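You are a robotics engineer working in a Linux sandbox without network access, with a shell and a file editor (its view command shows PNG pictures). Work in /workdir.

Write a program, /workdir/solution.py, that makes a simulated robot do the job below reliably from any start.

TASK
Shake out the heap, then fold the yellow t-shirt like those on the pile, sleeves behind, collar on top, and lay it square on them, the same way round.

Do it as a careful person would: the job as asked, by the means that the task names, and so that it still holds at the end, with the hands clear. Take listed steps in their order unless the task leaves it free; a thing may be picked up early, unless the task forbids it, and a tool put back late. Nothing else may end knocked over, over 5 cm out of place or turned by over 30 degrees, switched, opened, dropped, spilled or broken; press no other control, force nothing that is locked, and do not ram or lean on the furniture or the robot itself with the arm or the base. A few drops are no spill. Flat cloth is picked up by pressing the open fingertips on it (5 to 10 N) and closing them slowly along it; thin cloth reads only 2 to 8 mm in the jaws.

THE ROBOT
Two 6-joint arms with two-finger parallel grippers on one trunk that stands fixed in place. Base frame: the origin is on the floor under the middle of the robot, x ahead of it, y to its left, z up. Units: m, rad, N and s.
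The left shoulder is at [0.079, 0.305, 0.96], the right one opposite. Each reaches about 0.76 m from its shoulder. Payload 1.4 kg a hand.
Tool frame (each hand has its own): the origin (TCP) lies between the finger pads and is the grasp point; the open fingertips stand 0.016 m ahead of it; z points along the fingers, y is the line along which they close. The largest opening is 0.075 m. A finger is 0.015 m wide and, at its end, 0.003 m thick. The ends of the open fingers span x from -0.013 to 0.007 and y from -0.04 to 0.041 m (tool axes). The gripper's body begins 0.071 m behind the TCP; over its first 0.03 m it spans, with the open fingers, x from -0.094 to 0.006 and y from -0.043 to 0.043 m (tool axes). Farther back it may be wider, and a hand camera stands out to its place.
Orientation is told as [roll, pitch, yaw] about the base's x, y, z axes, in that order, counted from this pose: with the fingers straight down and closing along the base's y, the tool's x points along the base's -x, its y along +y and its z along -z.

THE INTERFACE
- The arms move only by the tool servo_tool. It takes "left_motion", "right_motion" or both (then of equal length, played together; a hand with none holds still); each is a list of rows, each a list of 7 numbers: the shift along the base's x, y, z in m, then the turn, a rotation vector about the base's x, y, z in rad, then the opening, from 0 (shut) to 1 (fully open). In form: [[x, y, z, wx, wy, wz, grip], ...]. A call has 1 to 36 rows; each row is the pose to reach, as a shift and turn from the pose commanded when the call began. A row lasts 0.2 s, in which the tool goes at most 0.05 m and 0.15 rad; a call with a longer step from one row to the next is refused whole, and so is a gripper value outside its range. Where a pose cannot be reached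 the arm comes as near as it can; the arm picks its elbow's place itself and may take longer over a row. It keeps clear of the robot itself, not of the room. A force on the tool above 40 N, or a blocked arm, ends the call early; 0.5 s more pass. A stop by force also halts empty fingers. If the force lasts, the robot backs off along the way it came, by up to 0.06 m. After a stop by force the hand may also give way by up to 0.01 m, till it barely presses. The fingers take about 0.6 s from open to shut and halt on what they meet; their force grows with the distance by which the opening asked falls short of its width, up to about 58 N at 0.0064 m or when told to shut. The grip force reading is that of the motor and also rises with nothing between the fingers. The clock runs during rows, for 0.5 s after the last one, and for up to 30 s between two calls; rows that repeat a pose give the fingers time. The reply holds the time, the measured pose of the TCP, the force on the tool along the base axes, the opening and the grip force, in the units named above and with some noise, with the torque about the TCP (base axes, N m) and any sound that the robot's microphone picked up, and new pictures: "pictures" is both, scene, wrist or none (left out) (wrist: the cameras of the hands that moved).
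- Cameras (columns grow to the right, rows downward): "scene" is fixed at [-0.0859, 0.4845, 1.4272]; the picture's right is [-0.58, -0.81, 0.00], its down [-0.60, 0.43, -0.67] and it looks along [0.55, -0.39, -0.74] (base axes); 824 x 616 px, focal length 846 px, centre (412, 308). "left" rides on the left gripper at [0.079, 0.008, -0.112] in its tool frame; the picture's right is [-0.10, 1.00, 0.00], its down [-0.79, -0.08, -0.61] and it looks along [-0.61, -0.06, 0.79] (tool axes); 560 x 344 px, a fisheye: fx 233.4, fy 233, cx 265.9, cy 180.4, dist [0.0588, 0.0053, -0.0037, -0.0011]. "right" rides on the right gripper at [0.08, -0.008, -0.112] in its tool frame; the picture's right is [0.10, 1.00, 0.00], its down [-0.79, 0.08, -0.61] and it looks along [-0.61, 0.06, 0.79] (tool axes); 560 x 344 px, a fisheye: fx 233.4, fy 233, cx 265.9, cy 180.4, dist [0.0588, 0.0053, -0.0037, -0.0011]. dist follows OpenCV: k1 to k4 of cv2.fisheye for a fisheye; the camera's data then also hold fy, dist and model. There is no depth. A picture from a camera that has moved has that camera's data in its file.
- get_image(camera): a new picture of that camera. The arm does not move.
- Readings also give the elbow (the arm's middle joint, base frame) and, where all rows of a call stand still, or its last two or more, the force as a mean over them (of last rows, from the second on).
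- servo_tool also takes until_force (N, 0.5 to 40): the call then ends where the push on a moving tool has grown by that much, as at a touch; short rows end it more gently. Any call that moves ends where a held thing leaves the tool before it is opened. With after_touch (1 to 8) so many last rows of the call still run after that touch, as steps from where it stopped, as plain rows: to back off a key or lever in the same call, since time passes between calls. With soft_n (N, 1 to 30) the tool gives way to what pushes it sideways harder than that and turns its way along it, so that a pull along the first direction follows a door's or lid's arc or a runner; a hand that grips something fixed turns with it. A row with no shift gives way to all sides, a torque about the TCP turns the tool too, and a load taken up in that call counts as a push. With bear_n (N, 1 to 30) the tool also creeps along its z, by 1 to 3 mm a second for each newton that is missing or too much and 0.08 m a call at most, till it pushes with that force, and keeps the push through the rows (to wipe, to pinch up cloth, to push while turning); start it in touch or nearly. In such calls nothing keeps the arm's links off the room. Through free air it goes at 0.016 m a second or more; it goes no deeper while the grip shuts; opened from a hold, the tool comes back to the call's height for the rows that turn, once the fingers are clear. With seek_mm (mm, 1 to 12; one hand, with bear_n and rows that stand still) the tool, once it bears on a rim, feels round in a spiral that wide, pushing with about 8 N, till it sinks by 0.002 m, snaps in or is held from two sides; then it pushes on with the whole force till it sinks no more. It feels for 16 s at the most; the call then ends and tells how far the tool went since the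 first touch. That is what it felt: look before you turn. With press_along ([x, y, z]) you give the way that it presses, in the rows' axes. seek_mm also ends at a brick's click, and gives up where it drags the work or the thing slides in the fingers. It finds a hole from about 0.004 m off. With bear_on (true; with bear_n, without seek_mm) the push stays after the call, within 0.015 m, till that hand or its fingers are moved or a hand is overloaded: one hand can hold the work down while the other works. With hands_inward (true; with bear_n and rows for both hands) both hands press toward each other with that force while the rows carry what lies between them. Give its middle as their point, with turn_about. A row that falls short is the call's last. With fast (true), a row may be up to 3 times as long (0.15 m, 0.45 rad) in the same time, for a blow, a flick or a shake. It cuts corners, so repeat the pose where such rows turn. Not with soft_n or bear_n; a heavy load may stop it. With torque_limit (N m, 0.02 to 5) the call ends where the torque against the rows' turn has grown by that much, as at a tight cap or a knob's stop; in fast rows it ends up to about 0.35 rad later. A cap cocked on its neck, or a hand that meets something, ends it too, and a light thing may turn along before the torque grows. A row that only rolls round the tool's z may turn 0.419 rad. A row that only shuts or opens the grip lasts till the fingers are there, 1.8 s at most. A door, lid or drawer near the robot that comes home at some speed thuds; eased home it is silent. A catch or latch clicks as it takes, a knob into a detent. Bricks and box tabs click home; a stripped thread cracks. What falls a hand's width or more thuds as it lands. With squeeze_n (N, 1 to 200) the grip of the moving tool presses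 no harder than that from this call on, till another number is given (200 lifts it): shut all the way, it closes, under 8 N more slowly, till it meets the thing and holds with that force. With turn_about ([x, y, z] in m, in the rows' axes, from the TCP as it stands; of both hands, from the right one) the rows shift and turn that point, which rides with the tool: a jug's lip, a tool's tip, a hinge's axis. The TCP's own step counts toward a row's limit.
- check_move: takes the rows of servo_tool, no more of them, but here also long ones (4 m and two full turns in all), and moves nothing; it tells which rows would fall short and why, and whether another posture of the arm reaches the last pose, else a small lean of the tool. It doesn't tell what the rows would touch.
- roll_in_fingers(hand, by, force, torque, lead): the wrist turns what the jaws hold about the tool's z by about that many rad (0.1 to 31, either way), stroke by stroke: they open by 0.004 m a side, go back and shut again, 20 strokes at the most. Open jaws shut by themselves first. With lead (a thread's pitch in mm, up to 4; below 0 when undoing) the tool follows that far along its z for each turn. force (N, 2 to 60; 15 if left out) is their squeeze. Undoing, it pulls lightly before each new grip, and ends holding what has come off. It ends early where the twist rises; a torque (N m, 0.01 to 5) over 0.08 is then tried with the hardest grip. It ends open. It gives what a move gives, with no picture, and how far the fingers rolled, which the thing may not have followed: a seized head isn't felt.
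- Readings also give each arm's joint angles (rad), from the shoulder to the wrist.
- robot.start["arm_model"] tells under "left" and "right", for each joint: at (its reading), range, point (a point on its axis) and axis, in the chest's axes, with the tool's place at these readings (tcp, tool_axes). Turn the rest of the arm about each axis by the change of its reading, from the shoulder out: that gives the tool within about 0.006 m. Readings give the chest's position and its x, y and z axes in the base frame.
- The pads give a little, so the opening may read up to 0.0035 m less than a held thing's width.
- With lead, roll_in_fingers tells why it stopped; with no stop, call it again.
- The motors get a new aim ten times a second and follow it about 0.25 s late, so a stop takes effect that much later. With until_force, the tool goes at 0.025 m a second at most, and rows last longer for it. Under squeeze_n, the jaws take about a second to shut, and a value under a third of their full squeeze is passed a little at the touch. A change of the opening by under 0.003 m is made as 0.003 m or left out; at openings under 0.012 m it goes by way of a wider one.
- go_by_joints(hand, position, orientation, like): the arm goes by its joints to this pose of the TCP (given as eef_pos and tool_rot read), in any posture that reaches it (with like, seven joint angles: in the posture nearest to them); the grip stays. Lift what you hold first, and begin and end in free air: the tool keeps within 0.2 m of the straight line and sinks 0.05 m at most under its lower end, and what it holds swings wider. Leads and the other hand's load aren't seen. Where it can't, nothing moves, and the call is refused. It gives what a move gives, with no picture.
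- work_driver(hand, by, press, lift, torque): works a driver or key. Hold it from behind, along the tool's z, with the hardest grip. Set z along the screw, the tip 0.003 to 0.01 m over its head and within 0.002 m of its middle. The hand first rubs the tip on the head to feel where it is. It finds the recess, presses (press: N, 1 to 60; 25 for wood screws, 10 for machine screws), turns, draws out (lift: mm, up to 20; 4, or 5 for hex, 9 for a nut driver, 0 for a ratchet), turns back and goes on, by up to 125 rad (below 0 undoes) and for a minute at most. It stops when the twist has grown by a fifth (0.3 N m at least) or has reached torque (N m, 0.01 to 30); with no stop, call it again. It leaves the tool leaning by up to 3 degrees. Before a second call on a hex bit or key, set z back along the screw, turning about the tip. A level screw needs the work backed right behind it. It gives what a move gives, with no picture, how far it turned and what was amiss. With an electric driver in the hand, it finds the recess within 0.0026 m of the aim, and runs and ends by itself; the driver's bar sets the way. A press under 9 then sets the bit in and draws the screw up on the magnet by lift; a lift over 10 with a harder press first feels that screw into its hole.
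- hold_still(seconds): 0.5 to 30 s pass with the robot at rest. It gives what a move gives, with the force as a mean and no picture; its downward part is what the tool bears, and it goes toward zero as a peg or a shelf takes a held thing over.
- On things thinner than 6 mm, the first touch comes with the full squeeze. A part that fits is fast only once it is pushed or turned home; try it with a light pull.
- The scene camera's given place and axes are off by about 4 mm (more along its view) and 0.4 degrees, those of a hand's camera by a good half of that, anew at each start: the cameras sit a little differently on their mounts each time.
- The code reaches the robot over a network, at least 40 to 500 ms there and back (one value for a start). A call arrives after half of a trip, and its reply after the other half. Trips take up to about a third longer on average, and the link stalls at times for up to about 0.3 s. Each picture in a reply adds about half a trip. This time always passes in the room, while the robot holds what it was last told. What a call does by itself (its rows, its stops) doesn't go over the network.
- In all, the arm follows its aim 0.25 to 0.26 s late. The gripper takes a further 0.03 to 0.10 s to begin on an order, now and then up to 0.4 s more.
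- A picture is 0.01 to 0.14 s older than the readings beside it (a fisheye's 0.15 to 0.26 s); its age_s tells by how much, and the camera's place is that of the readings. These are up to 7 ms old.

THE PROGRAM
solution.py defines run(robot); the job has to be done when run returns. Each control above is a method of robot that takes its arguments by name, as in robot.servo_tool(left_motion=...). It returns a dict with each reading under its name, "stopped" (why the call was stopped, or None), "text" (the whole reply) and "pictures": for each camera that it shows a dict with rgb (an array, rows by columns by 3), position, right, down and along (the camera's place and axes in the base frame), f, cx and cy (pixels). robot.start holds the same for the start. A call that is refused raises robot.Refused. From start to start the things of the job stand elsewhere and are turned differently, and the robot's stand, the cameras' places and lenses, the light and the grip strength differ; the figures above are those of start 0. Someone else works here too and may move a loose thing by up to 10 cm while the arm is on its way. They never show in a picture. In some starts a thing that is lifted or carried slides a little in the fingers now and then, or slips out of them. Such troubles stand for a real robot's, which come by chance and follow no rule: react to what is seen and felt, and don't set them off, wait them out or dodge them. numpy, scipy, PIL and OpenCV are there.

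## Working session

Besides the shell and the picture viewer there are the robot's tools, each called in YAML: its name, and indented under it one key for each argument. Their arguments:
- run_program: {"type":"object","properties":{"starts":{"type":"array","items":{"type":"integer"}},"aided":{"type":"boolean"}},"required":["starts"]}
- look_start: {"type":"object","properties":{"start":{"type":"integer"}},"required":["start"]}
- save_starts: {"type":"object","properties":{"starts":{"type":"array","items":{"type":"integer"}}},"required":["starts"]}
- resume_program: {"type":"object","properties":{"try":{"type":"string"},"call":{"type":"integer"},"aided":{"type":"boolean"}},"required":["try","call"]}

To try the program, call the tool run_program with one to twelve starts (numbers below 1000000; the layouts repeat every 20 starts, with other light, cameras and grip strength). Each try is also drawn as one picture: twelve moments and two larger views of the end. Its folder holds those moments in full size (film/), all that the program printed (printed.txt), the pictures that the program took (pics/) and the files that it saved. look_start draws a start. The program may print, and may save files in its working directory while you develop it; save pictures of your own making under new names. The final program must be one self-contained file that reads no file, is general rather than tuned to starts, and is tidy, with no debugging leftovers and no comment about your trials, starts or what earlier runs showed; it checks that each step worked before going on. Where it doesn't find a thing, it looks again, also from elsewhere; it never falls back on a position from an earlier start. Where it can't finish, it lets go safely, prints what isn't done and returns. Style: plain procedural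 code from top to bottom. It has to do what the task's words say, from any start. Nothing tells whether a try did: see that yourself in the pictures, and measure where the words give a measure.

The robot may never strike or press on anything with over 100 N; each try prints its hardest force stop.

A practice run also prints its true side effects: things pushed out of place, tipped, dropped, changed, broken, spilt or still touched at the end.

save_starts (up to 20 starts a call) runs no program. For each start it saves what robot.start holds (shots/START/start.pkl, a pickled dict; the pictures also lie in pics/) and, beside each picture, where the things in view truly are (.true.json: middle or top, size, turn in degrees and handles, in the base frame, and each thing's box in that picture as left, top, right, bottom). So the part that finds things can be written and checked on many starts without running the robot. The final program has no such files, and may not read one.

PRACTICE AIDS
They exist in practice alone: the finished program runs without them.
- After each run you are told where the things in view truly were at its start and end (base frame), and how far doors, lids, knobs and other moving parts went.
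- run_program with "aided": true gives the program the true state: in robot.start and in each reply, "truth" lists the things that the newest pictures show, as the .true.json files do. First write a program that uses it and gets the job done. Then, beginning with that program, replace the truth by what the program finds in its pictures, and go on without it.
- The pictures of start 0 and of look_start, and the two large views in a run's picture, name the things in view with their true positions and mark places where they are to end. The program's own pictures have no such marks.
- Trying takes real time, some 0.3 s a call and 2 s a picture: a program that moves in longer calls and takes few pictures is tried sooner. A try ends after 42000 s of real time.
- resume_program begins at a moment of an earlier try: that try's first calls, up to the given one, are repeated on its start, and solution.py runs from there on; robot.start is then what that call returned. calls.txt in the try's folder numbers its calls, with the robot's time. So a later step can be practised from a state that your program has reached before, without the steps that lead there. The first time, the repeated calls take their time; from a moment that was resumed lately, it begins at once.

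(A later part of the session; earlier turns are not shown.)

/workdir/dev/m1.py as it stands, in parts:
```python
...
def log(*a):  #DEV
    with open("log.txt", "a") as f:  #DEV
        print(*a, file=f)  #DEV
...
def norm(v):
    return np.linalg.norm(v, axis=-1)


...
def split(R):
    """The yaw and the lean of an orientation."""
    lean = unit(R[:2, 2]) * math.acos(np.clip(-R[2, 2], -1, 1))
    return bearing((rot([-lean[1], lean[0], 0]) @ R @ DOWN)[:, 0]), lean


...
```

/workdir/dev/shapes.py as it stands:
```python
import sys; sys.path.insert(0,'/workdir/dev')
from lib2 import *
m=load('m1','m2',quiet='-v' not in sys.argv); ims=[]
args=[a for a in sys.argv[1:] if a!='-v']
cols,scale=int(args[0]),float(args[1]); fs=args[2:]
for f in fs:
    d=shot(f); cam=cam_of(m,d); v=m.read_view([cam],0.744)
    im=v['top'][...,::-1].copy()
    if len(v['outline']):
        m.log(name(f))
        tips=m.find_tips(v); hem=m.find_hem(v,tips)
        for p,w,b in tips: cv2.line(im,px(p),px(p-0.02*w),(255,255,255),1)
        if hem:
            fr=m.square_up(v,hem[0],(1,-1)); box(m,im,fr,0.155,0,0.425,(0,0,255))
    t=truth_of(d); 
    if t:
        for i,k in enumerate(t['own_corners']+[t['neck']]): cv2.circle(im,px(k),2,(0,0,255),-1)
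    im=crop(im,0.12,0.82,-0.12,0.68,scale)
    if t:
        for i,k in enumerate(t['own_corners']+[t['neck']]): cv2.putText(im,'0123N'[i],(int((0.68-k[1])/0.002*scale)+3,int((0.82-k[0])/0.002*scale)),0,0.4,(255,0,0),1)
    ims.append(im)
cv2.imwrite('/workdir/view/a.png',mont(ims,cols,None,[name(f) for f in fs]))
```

```bash
cd /workdir; python3 - <<'E'
import re,glob,numpy as np
rows=[]
for d in sorted(glob.glob('runs/019_*')):
    L=open(d+'/log.txt').read().split('\n')
    tprev=0;cur=[];last=None
    for i,l in enumerate(L):
        m=re.match(r'  t=([\d.]+) \((\d+)s\) (\w+) to \[(.*?)\] y(\S+) \[(.*?)\] err \[(.*?)\] \[(.*?)\] F \[(.*?)\] open (\S+)',l)
        if m:
            t=float(m[1])
            if last is None or t!=last: tprev=last or 0; cur=[]; last=t
            cur.append(m)
        if 'TEXT' in l:
            for m in cur:
                p=np.array(m[4].split(),float); b=np.array([0.06,0.3 if m[3]=='left' else -0.3])
                lean=np.array(m[6].split(),float); err=np.array(m[7].split(),float); out=(p[:2]-b)/np.linalg.norm(p[:2]-b)
                rows.append((d[14:],m[3][0],last-tprev,int(m[2]),np.linalg.norm(p[:2]-b),np.linalg.norm(lean),lean@out,err[:2]@out,p[2]+err[2],float(m[9].split(',')[2]),float(m[10]),len(cur)))
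rows.sort(key=lambda r:r[5])
for r in rows:
    if r[10]<0.0012 or r[2]<6.5 or r[5]>0.55: print('%3s %s dt %.1f real %3d r %.2f lean %.2f out %.2f errout %.3f z %.3f Fz %4.1f open %.4f n%d'%r)
print(len(rows))
E
```

```text
  0 l dt 2.1 real  31 r 0.30 lean 0.00 out 0.00 errout -0.002 z 0.757 Fz  7.6 open 0.0014 n1
  1 l dt 1.0 real  26 r 0.29 lean 0.00 out 0.00 errout 0.017 z 0.758 Fz  1.3 open 0.0402 n1
 10 l dt 6.8 real 236 r 0.41 lean 0.00 out 0.00 errout 0.004 z 0.757 Fz  8.6 open 0.0000 n2
 11 l dt 2.2 real  48 r 0.30 lean 0.00 out 0.00 errout -0.004 z 0.758 Fz  6.8 open 0.0023 n1
  4 l dt 2.6 real 102 r 0.40 lean 0.00 out 0.00 errout -0.002 z 0.760 Fz  8.7 open 0.0041 n1
  7 l dt 2.5 real  85 r 0.36 lean 0.00 out 0.00 errout 0.006 z 0.758 Fz  8.8 open 0.0030 n1
  9 l dt 2.2 real  60 r 0.36 lean 0.00 out 0.00 errout -0.001 z 0.758 Fz  8.4 open 0.0021 n1
  0 l dt 2.7 real  71 r 0.49 lean 0.10 out 0.09 errout -0.001 z 0.757 Fz  8.4 open 0.0032 n1
  1 l dt 2.1 real  60 r 0.37 lean 0.10 out -0.06 errout -0.003 z 0.756 Fz  9.3 open 0.0027 n2
  8 l dt 2.8 real  67 r 0.48 lean 0.10 out 0.09 errout -0.001 z 0.757 Fz  7.2 open 0.0030 n1
  9 l dt 6.8 real 227 r 0.46 lean 0.10 out -0.05 errout -0.003 z 0.759 Fz  7.6 open 0.0000 n2
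  9 l dt 6.8 real 244 r 0.46 lean 0.10 out -0.04 errout -0.002 z 0.759 Fz  9.9 open 0.0000 n1
  9 l dt 6.8 real 191 r 0.44 lean 0.10 out -0.06 errout -0.002 z 0.759 Fz  8.3 open 0.0000 n2
  9 l dt 6.8 real 230 r 0.44 lean 0.10 out -0.05 errout 0.001 z 0.758 Fz  9.0 open 0.0000 n1
  9 l dt 6.8 real 235 r 0.44 lean 0.10 out -0.05 errout -0.001 z 0.758 Fz 12.2 open 0.0000 n1
  1 r dt 2.1 real  60 r 0.54 lean 0.14 out 0.01 errout -0.001 z 0.762 Fz  8.8 open 0.0023 n2
  1 r dt 2.1 real  77 r 0.51 lean 0.14 out 0.13 errout -0.000 z 0.762 Fz 10.1 open 0.0023 n2
 11 l dt 2.4 real  73 r 0.30 lean 0.14 out 0.13 errout -0.003 z 0.759 Fz  8.7 open 0.0023 n2
  1 l dt 2.1 real  77 r 0.32 lean 0.20 out -0.08 errout -0.005 z 0.757 Fz  6.9 open 0.0023 n2
 11 r dt 2.4 real  73 r 0.58 lean 0.22 out 0.12 errout 0.005 z 0.758 Fz  7.3 open 0.0023 n2
  6 r dt 3.0 real  92 r 0.53 lean 0.22 out 0.21 errout -0.001 z 0.762 Fz  8.7 open 0.0021 n2
  6 r dt 6.8 real 179 r 0.54 lean 0.30 out 0.20 errout 0.001 z 0.764 Fz  9.3 open 0.0006 n2
 11 l dt 3.0 real  77 r 0.21 lean 0.36 out -0.36 errout -0.010 z 0.758 Fz 10.7 open 0.0017 n1
  6 r dt 6.9 real 131 r 0.56 lean 0.41 out 0.33 errout 0.001 z 0.767 Fz  8.0 open 0.0001 n2
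  6 r dt 6.8 real 168 r 0.59 lean 0.51 out 0.36 errout 0.008 z 0.766 Fz  9.5 open 0.0008 n2
  6 r dt 2.4 real  56 r 0.59 lean 0.51 out 0.35 errout 0.014 z 0.767 Fz 10.3 open 0.0000 n1
  5 r dt 6.9 real 235 r 0.59 lean 0.58 out 0.53 errout 0.015 z 0.759 Fz 10.1 open 0.0027 n2
 10 r dt 6.8 real 279 r 0.62 lean 0.61 out 0.55 errout 0.016 z 0.761 Fz  9.1 open 0.0023 n2
  6 r dt 6.8 real 216 r 0.60 lean 0.61 out 0.43 errout 0.012 z 0.765 Fz 13.3 open 0.0047 n1
  3 r dt 3.6 real 131 r 0.63 lean 0.63 out 0.62 errout -0.008 z 0.764 Fz  7.8 open 0.0000 n2
  4 r dt 6.9 real 153 r 0.61 lean 0.63 out 0.62 errout 0.010 z 0.765 Fz  9.3 open 0.0025 n2
  5 r dt 6.9 real 185 r 0.61 lean 0.63 out 0.62 errout 0.011 z 0.763 Fz  9.3 open 0.0022 n2
  8 l dt 2.0 real  26 r 0.61 lean 0.63 out 0.63 errout 0.000 z 0.761 Fz  8.2 open 0.0000 n1
  8 l dt 2.1 real  37 r 0.61 lean 0.63 out 0.63 errout 0.010 z 0.760 Fz  7.4 open 0.0000 n1
  8 l dt 6.9 real 139 r 0.62 lean 0.63 out 0.63 errout 0.026 z 0.760 Fz 12.0 open 0.0034 n1
  3 r dt 6.7 real 278 r 0.61 lean 0.64 out 0.62 errout 0.012 z 0.765 Fz  9.3 open 0.0025 n2
  8 r dt 6.8 real 227 r 0.60 lean 0.64 out 0.61 errout 0.023 z 0.750 Fz  8.9 open 0.0027 n2
  9 r dt 6.8 real 162 r 0.61 lean 0.64 out 0.64 errout 0.015 z 0.759 Fz  7.7 open 0.0021 n2
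  4 r dt 6.8 real 193 r 0.63 lean 0.67 out 0.67 errout 0.012 z 0.765 Fz  9.8 open 0.0020 n2
 11 l dt 7.0 real 157 r 0.64 lean 0.71 out 0.67 errout -0.000 z 0.761 Fz  8.8 open 0.0000 n2
 11 l dt 2.3 real  78 r 0.63 lean 0.71 out 0.68 errout -0.004 z 0.761 Fz 11.0 open 0.0000 n1
  3 l dt 2.1 real  46 r 0.64 lean 0.71 out 0.68 errout 0.001 z 0.761 Fz  9.9 open 0.0000 n1
  3 l dt 2.0 real  34 r 0.64 lean 0.71 out 0.68 errout 0.003 z 0.761 Fz  8.8 open 0.0000 n1
  5 l dt 2.2 real  39 r 0.64 lean 0.71 out 0.68 errout 0.001 z 0.765 Fz  6.1 open 0.0000 n1
  5 l dt 2.1 real  30 r 0.63 lean 0.71 out 0.68 errout 0.004 z 0.764 Fz 10.0 open 0.0000 n1
  6 r dt 6.8 real 186 r 0.64 lean 0.71 out 0.63 errout -0.016 z 0.765 Fz 11.5 open 0.0000 n2
  8 l dt 6.9 real 174 r 0.65 lean 0.71 out 0.71 errout 0.020 z 0.763 Fz  9.6 open 0.0027 n1
  0 l dt 6.9 real 238 r 0.62 lean 0.72 out 0.63 errout 0.025 z 0.753 Fz  9.0 open 0.0000 n1
  0 l dt 6.9 real 185 r 0.62 lean 0.72 out 0.64 errout 0.033 z 0.752 Fz 10.7 open 0.0017 n1
  0 r dt 6.9 real 158 r 0.63 lean 0.72 out 0.72 errout 0.009 z 0.767 Fz 11.1 open 0.0029 n2
 10 r dt 6.9 real 182 r 0.63 lean 0.72 out 0.71 errout 0.015 z 0.765 Fz 10.1 open 0.0042 n2
 10 r dt 6.8 real 147 r 0.64 lean 0.72 out 0.71 errout 0.017 z 0.763 Fz  9.9 open 0.0068 n2
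  3 l dt 6.7 real 178 r 0.59 lean 0.72 out 0.51 errout 0.014 z 0.760 Fz 10.0 open 0.0018 n2
  5 l dt 2.1 real  47 r 0.60 lean 0.72 out 0.52 errout 0.014 z 0.762 Fz  7.8 open 0.0000 n1
  6 l dt 3.0 real  92 r 0.57 lean 0.72 out 0.40 errout 0.015 z 0.755 Fz  8.8 open 0.0019 n2
 10 l dt 6.9 real 203 r 0.63 lean 0.73 out 0.65 errout 0.028 z 0.749 Fz  8.4 open 0.0023 n2
 11 l dt 2.1 real  60 r 0.63 lean 0.73 out 0.66 errout 0.002 z 0.760 Fz 14.5 open 0.0000 n1
  5 l dt 3.1 real  72 r 0.63 lean 0.73 out 0.67 errout 0.016 z 0.765 Fz 10.1 open 0.0000 n1
  6 r dt 6.8 real 219 r 0.64 lean 0.73 out 0.69 errout 0.025 z 0.766 Fz 11.1 open 0.0022 n1
  8 l dt 2.2 real  35 r 0.63 lean 0.73 out 0.67 errout 0.006 z 0.763 Fz  6.2 open 0.0000 n1
  8 l dt 2.1 real  36 r 0.63 lean 0.73 out 0.67 errout 0.010 z 0.762 Fz  8.7 open 0.0000 n1
  8 l dt 6.9 real 144 r 0.63 lean 0.73 out 0.67 errout 0.030 z 0.761 Fz 12.4 open 0.0019 n1
  3 l dt 3.6 real 131 r 0.61 lean 0.76 out 0.64 errout 0.011 z 0.762 Fz  7.3 open 0.0013 n2
  3 r dt 6.8 real 202 r 0.63 lean 0.76 out 0.76 errout 0.020 z 0.765 Fz 10.9 open 0.0018 n1
  4 l dt 6.8 real 193 r 0.61 lean 0.76 out 0.64 errout 0.025 z 0.752 Fz  9.7 open 0.0021 n2
  5 l dt 6.9 real 185 r 0.61 lean 0.76 out 0.63 errout 0.007 z 0.763 Fz  9.2 open 0.0000 n2
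  5 l dt 2.1 real  49 r 0.61 lean 0.76 out 0.64 errout 0.014 z 0.763 Fz  6.6 open 0.0000 n1
  6 l dt 6.9 real 307 r 0.61 lean 0.76 out 0.64 errout 0.025 z 0.752 Fz  8.8 open 0.0016 n2
  6 r dt 6.9 real 307 r 0.65 lean 0.76 out 0.76 errout 0.014 z 0.770 Fz 10.9 open 0.0019 n2
  6 l dt 6.9 real 131 r 0.61 lean 0.76 out 0.62 errout 0.022 z 0.753 Fz  9.1 open 0.0027 n2
  8 l dt 6.8 real 177 r 0.62 lean 0.76 out 0.64 errout 0.008 z 0.762 Fz 10.8 open 0.0000 n2
  8 l dt 2.0 real  58 r 0.62 lean 0.76 out 0.64 errout 0.011 z 0.762 Fz  7.5 open 0.0000 n1
  8 l dt 2.1 real  56 r 0.61 lean 0.76 out 0.64 errout 0.014 z 0.762 Fz  7.5 open 0.0000 n1
  4 l dt 6.8 real 219 r 0.59 lean 0.78 out 0.53 errout 0.020 z 0.753 Fz  8.9 open 0.0021 n2
 10 r dt 6.9 real 203 r 0.64 lean 0.80 out 0.70 errout 0.021 z 0.761 Fz  8.4 open 0.0027 n2
  2 l dt 7.0 real 186 r 0.64 lean 0.80 out 0.78 errout 0.029 z 0.748 Fz  8.3 open 0.0029 n2
  3 l dt 2.0 real  40 r 0.65 lean 0.80 out 0.79 errout -0.001 z 0.762 Fz  6.4 open 0.0000 n1
 10 l dt 6.9 real 149 r 0.62 lean 0.81 out 0.71 errout 0.025 z 0.750 Fz  8.6 open 0.0027 n1
  4 l dt 6.9 real 153 r 0.61 lean 0.81 out 0.63 errout 0.024 z 0.751 Fz  8.4 open 0.0027 n2
214
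```

```bash
cd /workdir; which gcc cc g++ clang tcc rustc go; python3 -c "import numba" ; python3 -m pip list 2>/dev/null | head -40; python3 dev/shapes.py 9 0.5 $(for s in 0 1 2 3 4 5; do ls runs/019_start$s/shot_*after_* | head -9 > /tmp/l; n=$(wc -l < /tmp/l); cat /tmp/l; for i in $(seq $n 8); do tail -1 /tmp/l; done; done) 2>&1 | tail -3
```

```text
which: no gcc in (/usr/local/sbin:/usr/local/bin:/usr/sbin:/usr/bin:/sbin:/bin)
which: no cc in (/usr/local/sbin:/usr/local/bin:/usr/sbin:/usr/bin:/sbin:/bin)
which: no g++ in (/usr/local/sbin:/usr/local/bin:/usr/sbin:/usr/bin:/sbin:/bin)
which: no clang in (/usr/local/sbin:/usr/local/bin:/usr/sbin:/usr/bin:/sbin:/bin)
which: no tcc in (/usr/local/sbin:/usr/local/bin:/usr/sbin:/usr/bin:/sbin:/bin)
which: no rustc in (/usr/local/sbin:/usr/local/bin:/usr/sbin:/usr/bin:/sbin:/bin)
which: no go in (/usr/local/sbin:/usr/local/bin:/usr/sbin:/usr/bin:/sbin:/bin)
Traceback (most recent call last):
  File "<string>", line 1, in <module>
    import numba
ModuleNotFoundError: No module named 'numba'
```

View /workdir/view/a.png

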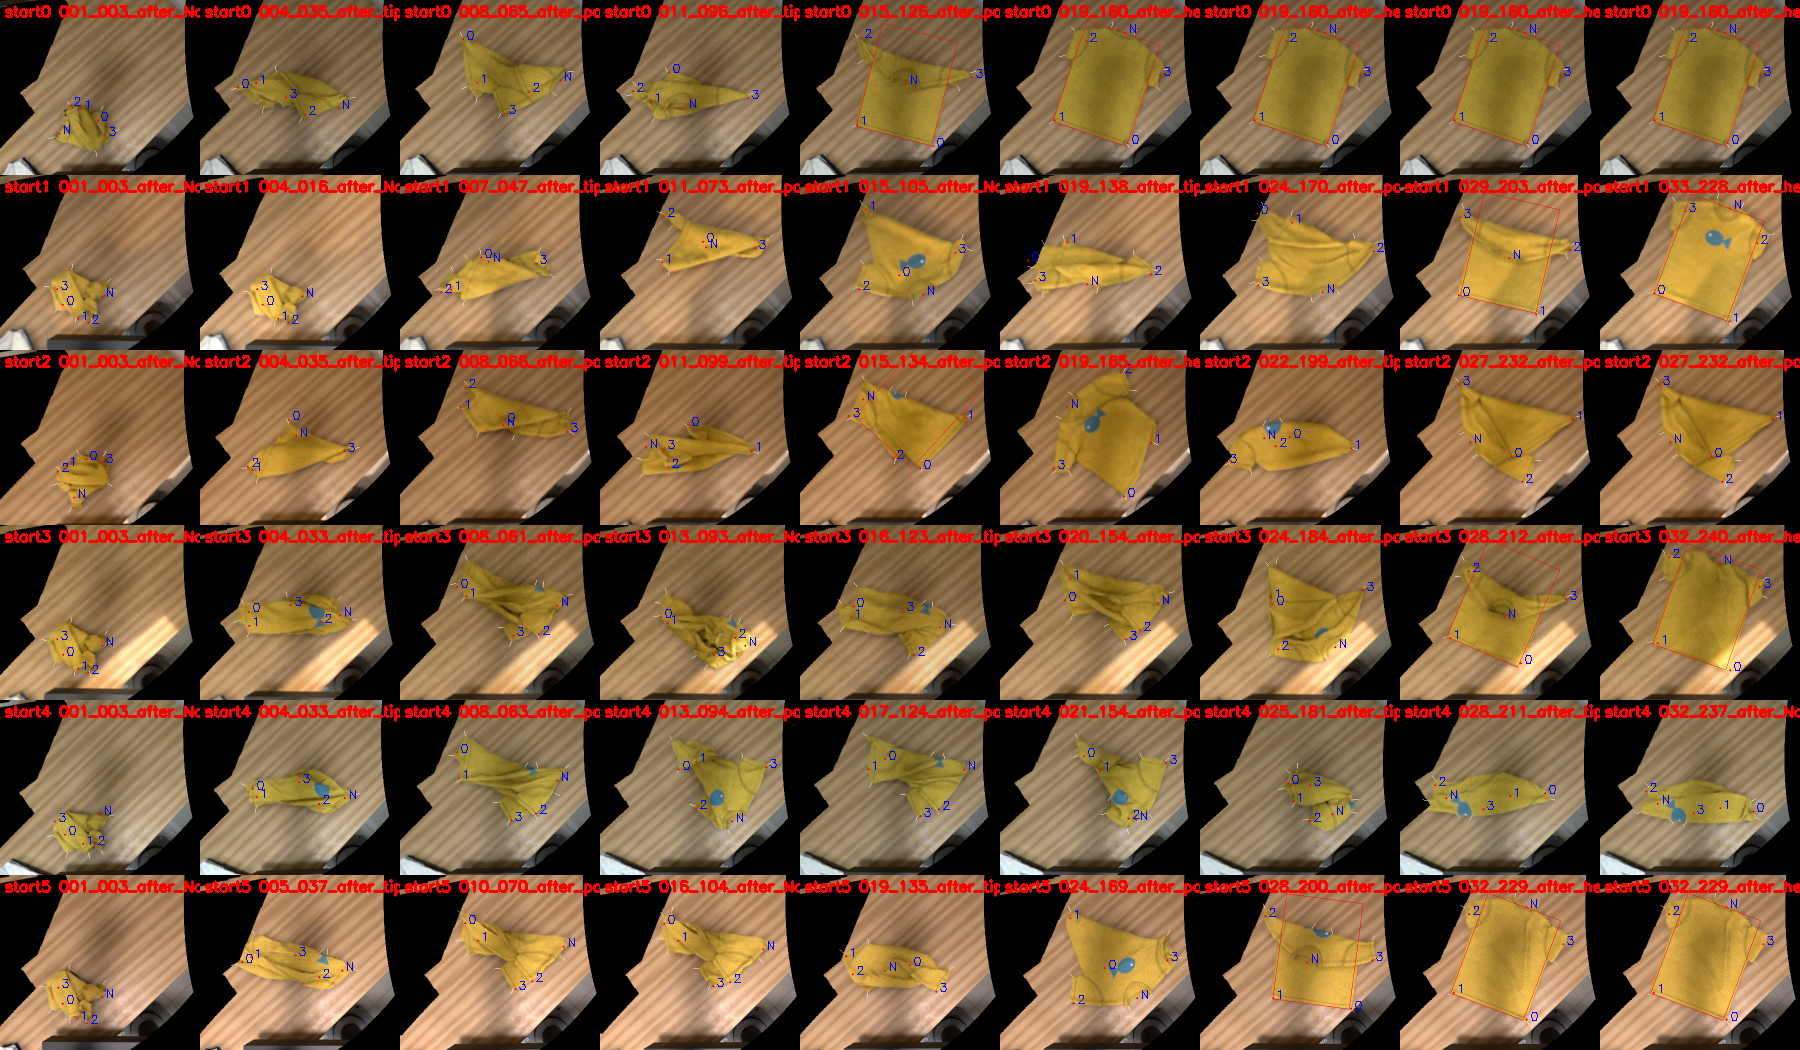

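```bash
cd /workdir; python3 dev/shapes.py 9 0.5 $(for s in 6 7 8 9 10 11; do ls runs/019_start$s/shot_*after_* | head -9 > /tmp/l; n=$(wc -l < /tmp/l); cat /tmp/l; for i in $(seq $n 8); do tail -1 /tmp/l; done; done) 2>&1 | tail -3
```

```text
(no output)
```

View /workdir/view/a.png

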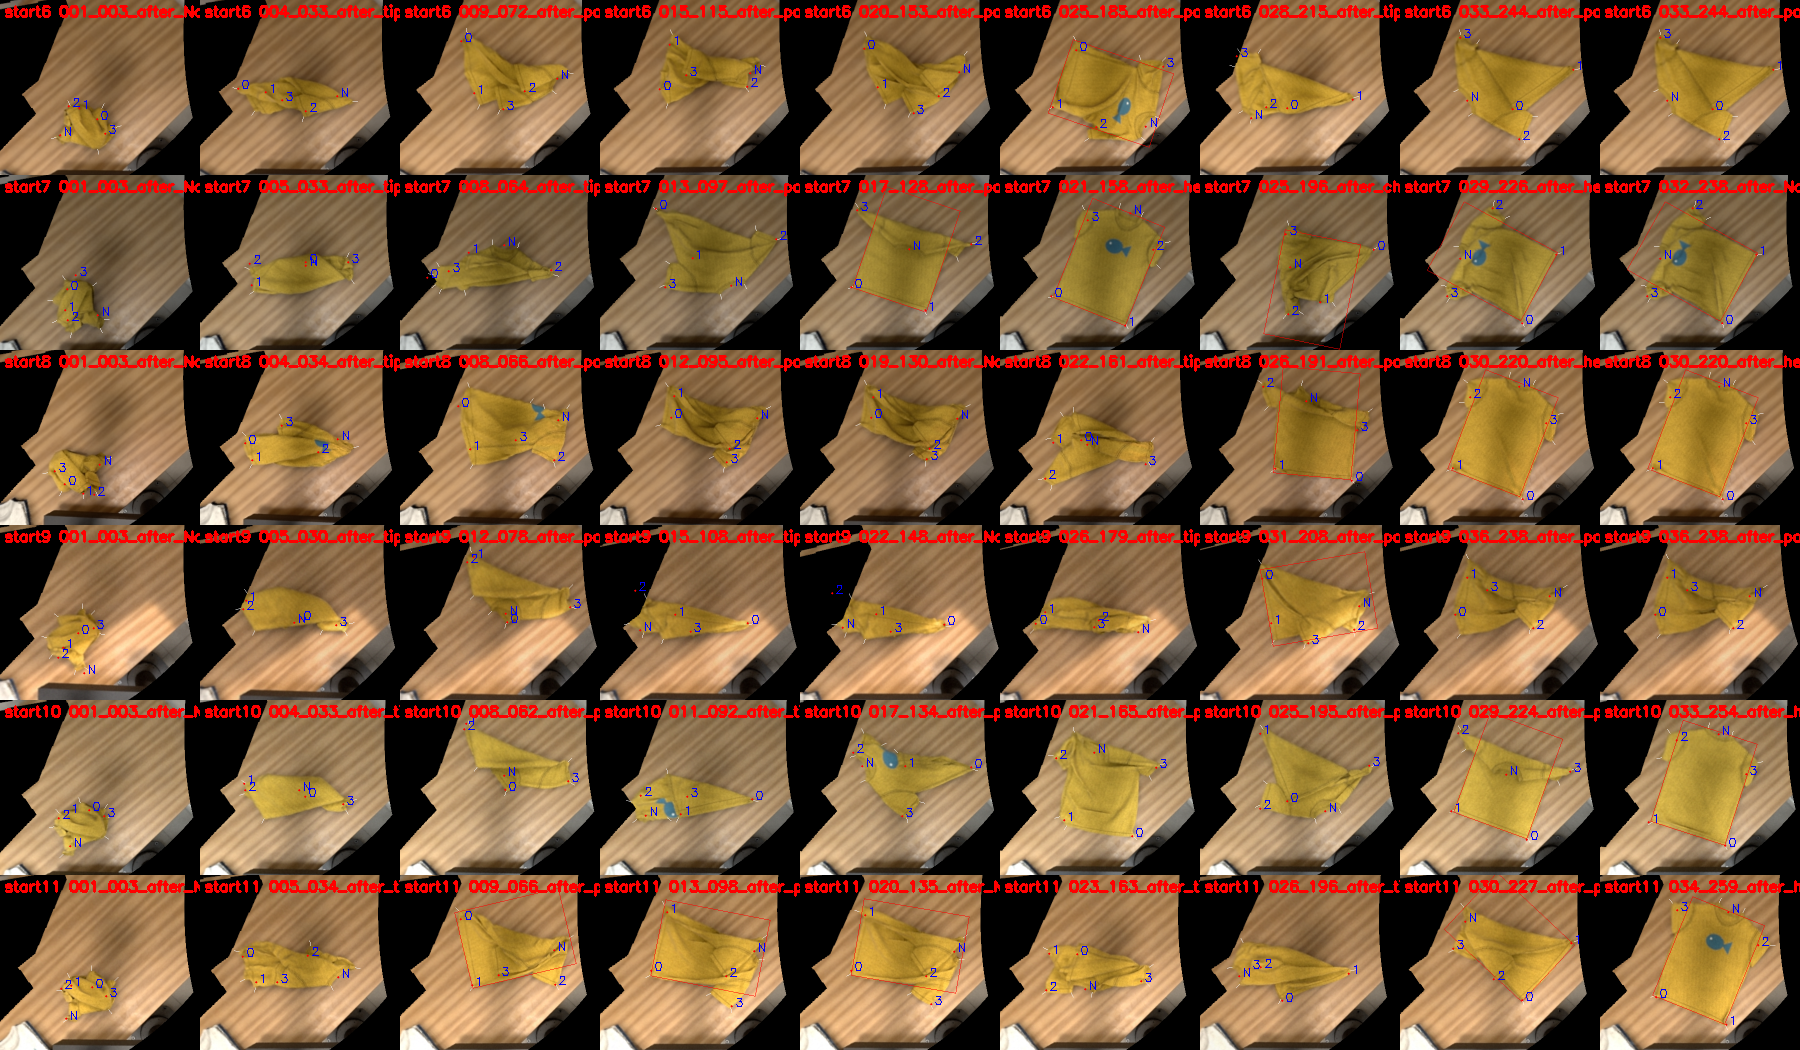

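```bash
cd /workdir; for r in 010_start0 013_start10 016_start0 017_start0; do echo "=== $r"; grep -n -B9 'bear_n=' runs/$r/solution.py | cut -c1-170 | tail -12; grep -n 'def pinch' runs/$r/solution.py; done; sed -n 1,14p runs/016_start0/log.txt | cut -c1-200;  sed -n 1,14p runs/017_start0/log.txt | cut -c1-200; sed -n 1,14p runs/010_start0/log.txt | cut -c1-200
```

```text
=== 010_start0
474-            press = (3, 6, 12, 20)[k]
475-            y0 = 0.6
476-            R = posed(y0, (0, 0))
477-            p = tip_pose(c[:2], 0.782, R)
478-            travel({"left": lifted("left", (p, R), 0.08)}, 1)
479-            carry({"left": ([p + 0.006 * UP], R)})
480-            a = (p + 0.006 * UP, R)
481-            b = (a[0] + [0.15, 0.03, 0], posed(y0 + 1.2, (0, 0)))
482:            play({"left": [(*a, 1)] * 6 + line(a, b, 1, 0.012, 0.08)}, bear_n=press)
483-            piles("moved")
484-            a, b = S["pose"]["left"], (at(p[:2], S["pose"]["left"][0][2]), R)
485:            play({"left": [(*a, 1)] * 3 + line(a, b, 1, 0.012, 0.08)}, bear_n=press)
351:def pinch(grasps, opening=0.04, z=TABLE_Z, press=5, **options):
=== 013_start10
510-    for attempt in range(3):
511-        rows = {}
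512-        for h in empty:
513-            p, R = pose_for(h)
514-            axis = at(unit(R[:2, 1]) * np.sign(R[:2, 1] @ grasps[h][1]), 0)
515-            R1 = rot(dip * np.cross(axis, UP)) @ R
516-            near = p + 0.016 * (R - R1)[:, 2] + 0.008 * UP
517-            rows[h] = line(S["pose"][h], (near, R1), g, n=3) + [(near, R1, g)] * 4
518-            rows[h] += [(near + opening / 2 * axis * min(1, f + 0.25), R1, g * (1 - f)) for f in (0.25, 0.5, 0.75, 1)]
519:        play(rows, bear_n=press)
488:def pinch(view, grasps, opening=0.04, bite=0.022, z=TABLE_Z, press=5, lean=0.0, doubt=0.01, both_ways=True, dip=0.04):
=== 016_start0
641-        for h in empty:
642-            # The finger behind the edge goes a little lower and scoops the cloth toward the other one.
643-            p, R, axis = stance_of(h)
644-            dipped = rot(0.04 * np.cross(at(axis, 0), UP)) @ R
645-            near = p + 0.016 * (R - dipped)[:, 2] + 0.008 * UP
646-            rows[h] = line(measured(h), (near, dipped), grip, least=3) + [(near, dipped, grip)] * 4
647-            rows[h] += [(near + at(axis, 0) * opening / 2 * min(1, f + 0.25), dipped, grip * (1 - f))
648-                        for f in (0.25, 0.5, 0.75, 1)]
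649-        count = max(map(len, rows.values()))
650:        play({h: r[:1] * (count - len(r)) + r for h, r in rows.items()}, bear_n=press)
606:def pinch(view, grasps, opening=0.04, bite=0.022, lean=0.0, rolls=None, doubt=0.01):
=== 017_start0
641-        for h in empty:
642-            # The finger behind the edge goes a little lower and scoops the cloth toward the other one.
643-            p, R, axis = stance_of(h)
644-            dipped = rot(0.04 * np.cross(at(axis, 0), UP)) @ R
645-            near = p + 0.016 * (R - dipped)[:, 2] + 0.008 * UP
646-            rows[h] = line(measured(h), (near, dipped), grip, least=3) + [(near, dipped, grip)] * 4
647-            rows[h] += [(near + at(axis, 0) * opening / 2 * min(1, f + 0.25), dipped, grip * (1 - f))
648-                        for f in (0.25, 0.5, 0.75, 1)]
649-        count = max(map(len, rows.values()))
650:        play({h: r[:1] * (count - len(r)) + r for h, r in rows.items()}, bear_n=press)
606:def pinch(view, grasps, opening=0.04, bite=0.022, lean=0.0, rolls=None, doubt=0.01):
  t=3.6 (8s) left to [0.407 0.204 1.251] err [-0.001 -0.001 -0.   ] [ 0.002 -0.005 -0.001] F [-3.7, -0.3, -6.9] open 0.0081   
  t=3.6 (8s) right to [ 0.6  -0.2   0.98] err [-0.025  0.028 -0.002] [0.093 0.093 0.083] F [-3.9, 14.0, 9.9] open 0.007   
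SNAP 1 after_None left [[0.336, 0.289, 0.742], [0.386, 0.355, 0.742], [0.398, 0.397, 0.741], [0.277, 0.26, 0.741]] [0.285, 0.442, 0.749] 0.2 0.813
STATE None hem None print 0.0
MOVE tip
PINCH left (array([0.27 , 0.464]), array([ 0.075, -0.997])) (0.07495117758307546, array([0., 0.]))
  t=7.9 (10s) left to [0.267 0.462 0.816] err [0.001 0.001 0.   ] [ 0.    -0.003  0.003] F [0.6, 0.9, 2.2] open 0.04   
shift left [0.018 0.012] agree 0.89
eps [ 0.001 -0.024  0.007]
  t=16.0 (307s) left to [0.287 0.454 0.764] err [-0.003  0.005 -0.006] [ 0.018  0.017 -0.009] F [0.8, 2.4, 8.9] open 0.0023   
  t=19.6 (81s) left to [0.42 0.6  1.34] err [ 0.001 -0.004 -0.002] [-0.016 -0.007 -0.018] F [-3.6, -2.3, -6.3] open 0.0023   
  t=23.6 (79s) left to [0.42 0.6  1.34] err [ 0.004 -0.001  0.001] [-0.001  0.001  0.005] F [-2.0, -1.3, -3.7] open 0.0023   
SNAP 3 hang scene [[0.459, 0.585, 0.899], [0.492, 0.548, 0.942], [0.399, 0.627, 1.167], [0.413, 0.588, 1.046]] [0.416, 0.627, 1.287] 0.11 1.354
  t=28.2 (97s) left to [0.42  0.07  0.768] err [ 0.     0.005 -0.   ] [ 0.013 -0.003 -0.02 ] F [-8.7, 7.3, 2.6] open 0.002   
  t=3.5 (7s) left to [0.407 0.204 1.251] err [-0.    -0.    -0.001] [-0.    -0.002 -0.001] F [-1.6, -0.3, -5.5] open 0.0081   
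  t=3.5 (7s) right to [ 0.48 -0.12  0.98] err [-0.     0.002 -0.   ] [ 0.     0.    -0.005] F [-3.2, -1.4, 0.0] open 0.0081   
SNAP 1  left [[0.336, 0.289, 0.742], [0.386, 0.355, 0.742], [0.398, 0.397, 0.741], [0.277, 0.26, 0.741]] [0.285, 0.442, 0.749] 0.2 0.813
  t=7.3 (6s) left to [0.36 0.42 0.98] err [0.002 0.001 0.001] [ 0.001 -0.003  0.004] F [-4.5, -2.3, -1.0] open 0.0371   
  t=7.3 (6s) right to [ 0.36 -0.2   0.98] err [ 0.002 -0.001 -0.001] [-0.003  0.002  0.006] F [2.9, 1.8, 0.0] open 0.0371   
  t=42.0 (7s) left to [0.11  0.656 1.251] err [-0.003 -0.001 -0.001] [-0.003  0.004 -0.004] F [-0.5, 4.2, 5.7] open 0.0371   
  t=44.2 (4s) right to [0.36 0.1  0.95] err [-0.001 -0.     0.002] [ 0.005 -0.006  0.   ] F [-7.3, -9.8, -3.7] open 0.0371   
  t=2.7 (4.1s real) right to [ 0.5  -0.14  0.97] err [0.002 0.001 0.001] [ 0.001 -0.003 -0.003] F [-9.1, -2.9, -2.7] open 0.0751 0.0   
  t=2.7 (4.1s real) left to [0.078 0.679 1.104] err [-0.    -0.002 -0.001] [-0.006 -0.004 -0.001] F [-1.9, -4.1, -4.1] open 0.0751 0.0   
SNAP start left [[0.336, 0.289, 0.742], [0.386, 0.355, 0.742], [0.398, 0.397, 0.741], [0.277, 0.26, 0.741]] [0.285, 0.442, 0.749] 0.2 0.813
PILE start {'folded white t-shirt': (array([0.078, 0.584, 0.771]), -43.0, 0), 'folded blue t-shirt': (array([0.082, 0.595, 0.75 ]), -46.0, 0)}
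  t=4.9 (2.7s real) left to [0.076 0.582 0.878] err [0.001 0.002 0.001] [ 0.004  0.014 -0.   ] F [0.1, -0.2, 2.7] open 0.0751 0.0   
  t=6.0 (1.7s real) left to [0.076 0.582 0.804] err [-0.  0.  0.] [ 0.002  0.002 -0.001] F [0.1, -0.9, 3.6] open 0.0751 0.1   
  t=11.0 (13.6s real) left to [0.226 0.612 0.804] err [-0.008 -0.003 -0.006] [ 0.006  0.028 -0.013] F [-2.4, 0.1, 3.3] open 0.0751 0.0   
SNAP moved left [[0.336, 0.289, 0.742], [0.386, 0.355, 0.742], [0.398, 0.397, 0.741], [0.277, 0.26, 0.741]] [0.285, 0.442, 0.749] 0.2 0.813
PILE moved {'folded white t-shirt': (array([0.199, 0.569, 0.769]), -41.0, 0), 'folded blue t-shirt': (array([0.202, 0.582, 0.75 ]), -44.0, 0)}
  t=15.6 (12.6s real) left to [0.076 0.582 0.798] err [ 0.015 -0.001  0.004] [-0.049 -0.043  0.03 ] F [5.7, 1.4, 10.0] open 0.0745 0.0   
  t=16.7 (2.9s real) left to [0.091 0.581 0.882] err [-0.004  0.003 -0.003] [ 0.012  0.026 -0.004] F [0.9, 0.3, -2.7] open 0.0751 0.0   
  t=18.7 (4.0s real) left to [0.078 0.679 1.104] err [-0.003  0.002  0.   ] [-0.002 -0.001 -0.011] F [-2.0, -4.5, -5.7] open 0.0 44.0   
SNAP end left [[0.336, 0.289, 0.742], [0.386, 0.355, 0.742], [0.398, 0.397, 0.741], [0.277, 0.26, 0.741]] [0.285, 0.442, 0.749] 0.2 0.813
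PILE end {'folded white t-shirt': (array([0.088, 0.577, 0.771]), -52.0, 0), 'folded blue t-shirt': (array([0.097, 0.581, 0.75 ]), -55.0, 0)}
```

```bash
cd /workdir; tail -62 runs/013_start10/calls.txt | head -24 | tr '\n' ';'; echo; head -24 runs/016_start0/calls.txt | tr '\n' ';'; echo;  head -24 runs/019_start0/calls.txt | tr '\n' ';'; echo; head -40 runs/007_start0/calls.txt | tr '\n' ';'; echo; grep -n -B9 'bear_n=' runs/007_start0/solution.py | cut -c1-170 | tail -14; grep -n -A22 '^def play' runs/013_start10/solution.py | cut -c1-160; grep -n -A22 '^def play' runs/016_start0/solution.py | cut -c1-160
```

```text
109 188.8 s get_image;110 189.0 s get_image;111 189.3 s get_image;112 192.9 s servo_tool;113 194.5 s servo_tool;114 198.0 s servo_tool;115 198.1 s get_image;116 198.4 s get_image;117 203.1 s servo_tool;118 203.2 s get_image;119 207.3 s servo_tool;120 207.4 s get_image;121 209.2 s servo_tool;122 209.3 s get_image;123 211.6 s servo_tool;124 216.0 s servo_tool;125 216.2 s get_image;126 220.8 s servo_tool;127 221.0 s get_image;128 225.7 s servo_tool;129 225.8 s get_image;130 228.0 s servo_tool;131 228.1 s get_image;132 229.2 s servo_tool;
1 3.6 s servo_tool;2 3.8 s get_image;3 7.9 s servo_tool;4 8.1 s get_image;5 16.0 s servo_tool;6 19.6 s servo_tool;7 23.6 s servo_tool;8 23.7 s get_image;9 28.2 s servo_tool;10 30.5 s servo_tool;11 34.2 s servo_tool;12 34.4 s get_image;13 36.3 s servo_tool;14 36.5 s get_image;15 36.9 s get_image;16 46.9 s servo_tool;17 47.0 s get_image;18 48.5 s servo_tool;19 51.4 s servo_tool;20 51.6 s get_image;21 53.0 s servo_tool;22 56.0 s servo_tool;23 56.1 s get_image;24 57.5 s servo_tool;
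1 3.8 s servo_tool;2 4.0 s get_image;3 8.6 s servo_tool;4 8.8 s get_image;5 10.3 s servo_tool;6 17.2 s servo_tool;7 20.8 s servo_tool;8 24.1 s servo_tool;9 24.3 s get_image;10 28.8 s servo_tool;11 31.1 s servo_tool;12 35.2 s servo_tool;13 35.4 s get_image;14 40.2 s servo_tool;15 40.4 s get_image;16 40.8 s get_image;17 42.4 s servo_tool;18 49.3 s servo_tool;19 52.5 s servo_tool;20 55.4 s servo_tool;21 55.6 s get_image;22 59.2 s servo_tool;23 61.5 s servo_tool;24 65.6 s servo_tool;
1 1.9 s servo_tool;2 4.6 s servo_tool;3 5.8 s hold_still;4 6.0 s get_image;5 10.2 s servo_tool;6 11.4 s hold_still;7 11.6 s get_image;8 13.6 s servo_tool;9 14.8 s hold_still;10 14.9 s get_image;11 17.8 s servo_tool;12 19.0 s hold_still;13 19.2 s get_image;14 20.2 s servo_tool;15 24.1 s servo_tool;16 25.3 s hold_still;17 25.5 s get_image;18 28.6 s servo_tool;19 29.8 s servo_tool;20 29.9 s get_image;21 31.4 s servo_tool;22 33.5 s servo_tool;23 33.6 s get_image;24 37.6 s servo_tool;25 39.5 s servo_tool;26 44.0 s servo_tool;27 46.2 s servo_tool;28 46.4 s get_image;29 48.5 s servo_tool;30 49.6 s servo_tool;31 49.8 s get_image;32 51.2 s servo_tool;33 52.5 s servo_tool;34 52.6 s get_image;35 55.3 s servo_tool;36 56.2 s servo_tool;37 57.1 s servo_tool;38 58.6 s servo_tool;39 58.8 s get_image;40 59.1 s get_image;
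363-    for h in poses:
364-        snap(h, "hover")
365-    down = -0.003 if mode != 1 else 0.003
366-    rows = {h: line(S["pose"][h], (v[0] + down * UP, v[1]), opening, 0.02) for h, v in poses.items()}
367-    if mode == 0:
368-        play(rows)
369-        play({h: [(*S["pose"][h], 0)] for h in poses})
370-    elif mode == 1:
371-        play(rows)
372:        play({h: [(*S["pose"][h], g * opening) for g in (1, 1, 0.8, 0.6, 0.4, 0.2, 0, 0)] for h in poses}, bear_n=5)
92:def play(paths, **options):
93-    """paths: hand -> list of (p, R, grip), one a row."""
94-    n = max(len(v) for v in paths.values())
95-    paths = {h: list(v) + [v[-1]] * (n - len(v)) for h, v in paths.items()}
96-    for i in range(0, n, 36):
97-        rows = {}
98-        for h, path in paths.items():
99-            p0, R0 = path[i - 1][:2] if i else S["pose"][h]
100-            rows[h + "_motion"] = [[*map(float, p - p0), *map(float, rotvec(R @ R0.T)), float(g)] for p, R, g in path[i:i + 36]]
101-        t0 = time.time()
102-        r = S["reply"] = S["robot"].servo_tool(**rows, **options)
103-        for h, path in paths.items():
104-            p, R, g = path[i:i + 36][-1]
105-            short = [v for k, v in r.items() if k.startswith(h + " hand")]
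106-            S["grip"][h] = g
107-            m = S["pose"][h] = measured(h)
108-            log("  t=%.1f (%.1fs real)" % (r["t"], time.time() - t0), h, "to", p, "err", m[0] - p, rotvec(m[1] @ R.T), "F", r[h + "_force"], "open", r[h + "
109-        if r["stopped"]:
110-            break
111-    return r
112-
113-
114-def line(a, b, grip, step=0.04, turn=0.13, n=None):
242:def play(paths, **options):
243-    """paths: hand -> rows of place, orientation and grip."""
244-    count = max(map(len, paths.values()))
245-    paths = {h: [(*measured(h), None)] + rows + rows[-1:] * (count - len(rows)) for h, rows in paths.items()}
246-    for i in range(0, count, 36):
247-        motions = {}
248-        for h, rows in paths.items():
249-            p0, R0, _ = rows[i]
250-            motions[h + "_motion"] = [[*map(float, p - p0), *map(float, rotvec(R @ R0.T)), float(g)]
251-                                      for p, R, g in rows[i + 1:i + 37]]
252-            S["grip"][h] = motions[h + "_motion"][-1][-1]
253-        t0 = time.time()  #DEV
254-        try:
255-            S["reply"] = S["robot"].servo_tool(**motions, **options)
256-        except S["robot"].Refused as refusal:
257-            raise Trouble(f"a move was refused: {refusal}")
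258-        for h, rows in paths.items():  #DEV
259-            r, m, (p, R, g) = S["reply"], measured(h), rows[i + 1:i + 37][-1]  #DEV
260-            log("  t=%.1f (%.0fs)" % (r["t"], time.time() - t0), h, "to", p, "err", m[0] - p, rotvec(m[1] @ R.T), "F", r[h + "_force"], "open", r[h + "_open
261-        if S["reply"]["stopped"]:
262-            raise Trouble(f"a move was stopped: {S['reply']['stopped']}")
263-
264-
```

```bash
cd /workdir; sed -n 351,385p runs/010_start0/solution.py | cut -c1-170; grep -h -B2 'SNAP shut' runs/010_start{10,11,12}/log.txt runs/012_start10/log.txt runs/014_start10/log.txt| grep 't=' | cut -c1-170 | head -30; sed -n 488,530p runs/013_start10/solution.py | cut -c1-170; sed -n 606,656p runs/016_start0/solution.py | cut -c1-170
```

```text
def pinch(grasps, opening=0.04, z=TABLE_Z, press=5, **options):
    """grasps: hand -> (xy, yaw, sweep): the fingers meet at xy + sweep."""
    poses = {h: stance(h, xy, yaw, z) for h, (xy, yaw, sweep) in grasps.items()}
    log("PINCH", grasps, {h: v and split(v[1]) for h, v in poses.items()})
    g = opening / OPEN
    rows = {}
    for h, v in poses.items():
        top = lifted(h, v, 0.1)
        rows[h] = swing(h, S["pose"][h], top, g) + line(top, (v[0] + 0.04 * UP, v[1]), g, 0.03)
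    play(rows)
    for h in poses:
        snap(h, "hover")
    for h, (p, R) in poses.items():
        near = p - 0.009 * R[:, 2]
        sweep = at(grasps[h][2], 0)
        rows[h] = line(S["pose"][h], (near, R), g, n=2) + [(near, R, g)] * 4 + [(near + sweep * min(1, f + 0.33), R, g * (1 - f)) for f in (0.33, 0.67, 1)]
    play(rows, bear_n=press, **options)
    for h in poses:
        snap(h, "shut")


def shake(hands, drop=0.1, times=2):
    play({h: [(S["pose"][h][0] - d * drop * UP, S["pose"][h][1], 0) for d in (1, 1, 0, 0) * times] for h in hands}, fast=True)


LEANS = sorted(([x, y] for x in np.arange(-2, 2, 0.08) for y in np.arange(-2, 2, 0.08)), key=np.linalg.norm)


def end_pose(hand, xy, yaw, z, lean=(0, 0)):
    """A pose over xy at the height z, or else just above it, whose lean is the nearest to the one wished."""
    az = azimuth(hand, xy)
    yaw = az + float(np.clip(wrap(yaw - az), -1.8, 1.8))
    for dz in np.arange(0, 0.2, 0.015):
        for e in LEANS[:1400]:
            R = posed(yaw, np.add(lean, e))
  t=204.8 (8.1s real) left to [0.599 0.399 0.766] err [ 0.005  0.016 -0.015] [-0.005  0.019  0.   ] F [3.7, 0.1, -2.4] open 0.0399 0.2  ["row 5 (row 5: the arm can't take
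  t=223.6 (33.5s real) left to [0.341 0.446 0.765] err [-0.     0.005 -0.009] [ 0.019  0.004 -0.007] F [-3.2, -1.1, 7.2] open 0.0023 22.8   
  t=241.3 (35.6s real) left to [0.481 0.077 0.765] err [-0.003  0.002 -0.006] [ 0.008  0.009 -0.002] F [6.6, -3.8, 7.8] open 0.0023 26.2   
  t=260.4 (52.9s real) left to [0.257 0.241 0.766] err [-0.001  0.001 -0.006] [ 0.015  0.006 -0.01 ] F [0.5, 0.5, 9.1] open 0.0034 26.6   
  t=278.2 (58.4s real) left to [0.308 0.387 0.768] err [-0.002 -0.011 -0.003] [-0.046  0.001  0.009] F [-1.5, -0.8, 8.9] open 0.0 30.8   
  t=278.2 (58.4s real) right to [0.248 0.241 0.766] err [0.005 0.011 0.   ] [ 0.027 -0.02  -0.004] F [1.2, 5.3, 9.3] open 0.0023 26.6   
  t=302.7 (93.4s real) left to [0.518 0.328 0.767] err [ 0.001 -0.01  -0.003] [-0.047 -0.012  0.003] F [0.5, 2.2, 8.3] open 0.0065 26.1   
  t=302.7 (93.4s real) right to [0.461 0.171 0.765] err [ 0.009  0.017 -0.002] [ 0.042 -0.031  0.009] F [-7.1, -5.9, 7.8] open 0.0068 27.1   
  t=326.4 (99.9s real) left to [0.527 0.275 0.764] err [ 0.006  0.002 -0.008] [ 0.018 -0.029 -0.014] F [5.9, -1.5, 7.6] open 0.0042 25.4   
def pinch(view, grasps, opening=0.04, bite=0.022, z=TABLE_Z, press=5, lean=0.0, doubt=0.01, both_ways=True, dip=0.04):
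    """grasps: hand -> (a point on the cloth's edge, the way into the cloth). Gives each hand's correction of the view."""
    g = opening / OPEN
    middle = np.mean([v[0] for v in grasps.values()], axis=0)
    shifts = {h: np.zeros(2) for h in grasps}

    def pose_for(h):
        edge, way = grasps[h]
        return stance(h, edge + shifts[h] + (bite - opening / 2) * way, bearing(way) + np.pi / 2, z, lean=lean * unit(middle - edge), both_ways=both_ways)

    rows = {}
    for h in grasps:
        pose = pose_for(h)
        high = lifted(h, pose, 0.11)
        rows[h] = swing(h, S["pose"][h], high, g) + line(high, lifted(h, pose, 0.06), g, 0.03)
        log("PINCH", h, grasps[h], split(pose[1]))
    play(rows)
    for h, (edge, way) in grasps.items():
        shifts[h] = shift_of(view, picture(h, "hover"), edge)
        learn(view, edge, shifts[h], doubt if h == "left" else 2 * doubt)
        log("shift", h, shifts[h], np.linalg.solve(S["weight"], S["evidence"]))
    empty = list(grasps)
    for attempt in range(3):
        rows = {}
        for h in empty:
            p, R = pose_for(h)
            axis = at(unit(R[:2, 1]) * np.sign(R[:2, 1] @ grasps[h][1]), 0)
            R1 = rot(dip * np.cross(axis, UP)) @ R
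            near = p + 0.016 * (R - R1)[:, 2] + 0.008 * UP
            rows[h] = line(S["pose"][h], (near, R1), g, n=3) + [(near, R1, g)] * 4
            rows[h] += [(near + opening / 2 * axis * min(1, f + 0.25), R1, g * (1 - f)) for f in (0.25, 0.5, 0.75, 1)]
        play(rows, bear_n=press)
        for h in empty:
            snap(h, "shut")
        empty = [h for h in empty if not holds(h)]
        if not empty:
            return shifts
        log("EMPTY", empty)
        play({h: line(S["pose"][h], lifted(h, S["pose"][h], 0.04), g, n=3) for h in empty})
        bite, press = bite + 0.008, press + 2
    raise ValueError("no grip")


def pinch(view, grasps, opening=0.04, bite=0.022, lean=0.0, rolls=None, doubt=0.01):
    """grasps: hand -> (a point on the cloth's edge, the way into the cloth). Gives each hand's correction of the view."""
    grip = opening / WIDEST
    middle = np.mean([edge for edge, _ in grasps.values()], 0)
    shifts = {h: np.zeros(2) for h in grasps}

    def stance_of(h):
        edge, way = grasps[h]
        spot = edge + shifts[h] + bite * way
        found = stance(h, spot, way, opening, ground(spot), lean * unit(middle - edge), rolls[h] if rolls else 0)
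        if not found:
            raise Trouble("the shirt's edge is out of reach")
        return found

    rows = {}
    for h in grasps:
        pose = stance_of(h)[:2]
        high = lifted(h, pose, 0.11)
        rows[h] = swing(h, high, grip) + line(high, lifted(h, pose, 0.06), grip, 0.03)
        log("PINCH", h, grasps[h], split(pose[1]))  #DEV
    play(rows)
    for h, (edge, _) in grasps.items():
        shifts[h], agreement = shift_of(view, picture(h, "hover"), edge, 0.08)
        log("shift", h, shifts[h], "agree %.2f" % agreement)  #DEV
        if norm(shifts[h]) > 0.025:
            play({h: line(measured(h), lifted(h, stance_of(h)[:2], 0.06), grip)})
            shifts[h], agreement = shift_of(view, picture(h, "hover"), edge, 0.08)
            log("shift again", h, shifts[h], "agree %.2f" % agreement)  #DEV
        if agreement < 0.5:
            raise Trouble("the shirt is not where it lay")
        learn(view, edge, shifts[h], doubt if h == "left" else 2 * doubt)
    log("eps", np.linalg.solve(S["weight"], S["evidence"]))  #DEV
    empty = list(grasps)
    for press in (5, 7, 9):
        rows = {}
        for h in empty:
            # The finger behind the edge goes a little lower and scoops the cloth toward the other one.
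            p, R, axis = stance_of(h)
            dipped = rot(0.04 * np.cross(at(axis, 0), UP)) @ R
            near = p + 0.016 * (R - dipped)[:, 2] + 0.008 * UP
            rows[h] = line(measured(h), (near, dipped), grip, least=3) + [(near, dipped, grip)] * 4
            rows[h] += [(near + at(axis, 0) * opening / 2 * min(1, f + 0.25), dipped, grip * (1 - f))
                        for f in (0.25, 0.5, 0.75, 1)]
        count = max(map(len, rows.values()))
        play({h: r[:1] * (count - len(r)) + r for h, r in rows.items()}, bear_n=press)
        empty = [h for h in empty if not holds(h)]
        if not empty:
            return shifts
        log("EMPTY", empty)  #DEV
        for h in empty: snap(h, "empty")  #DEV
        play({h: line(measured(h), lifted(h, measured(h), 0.04), grip, least=3) for h in empty})
```

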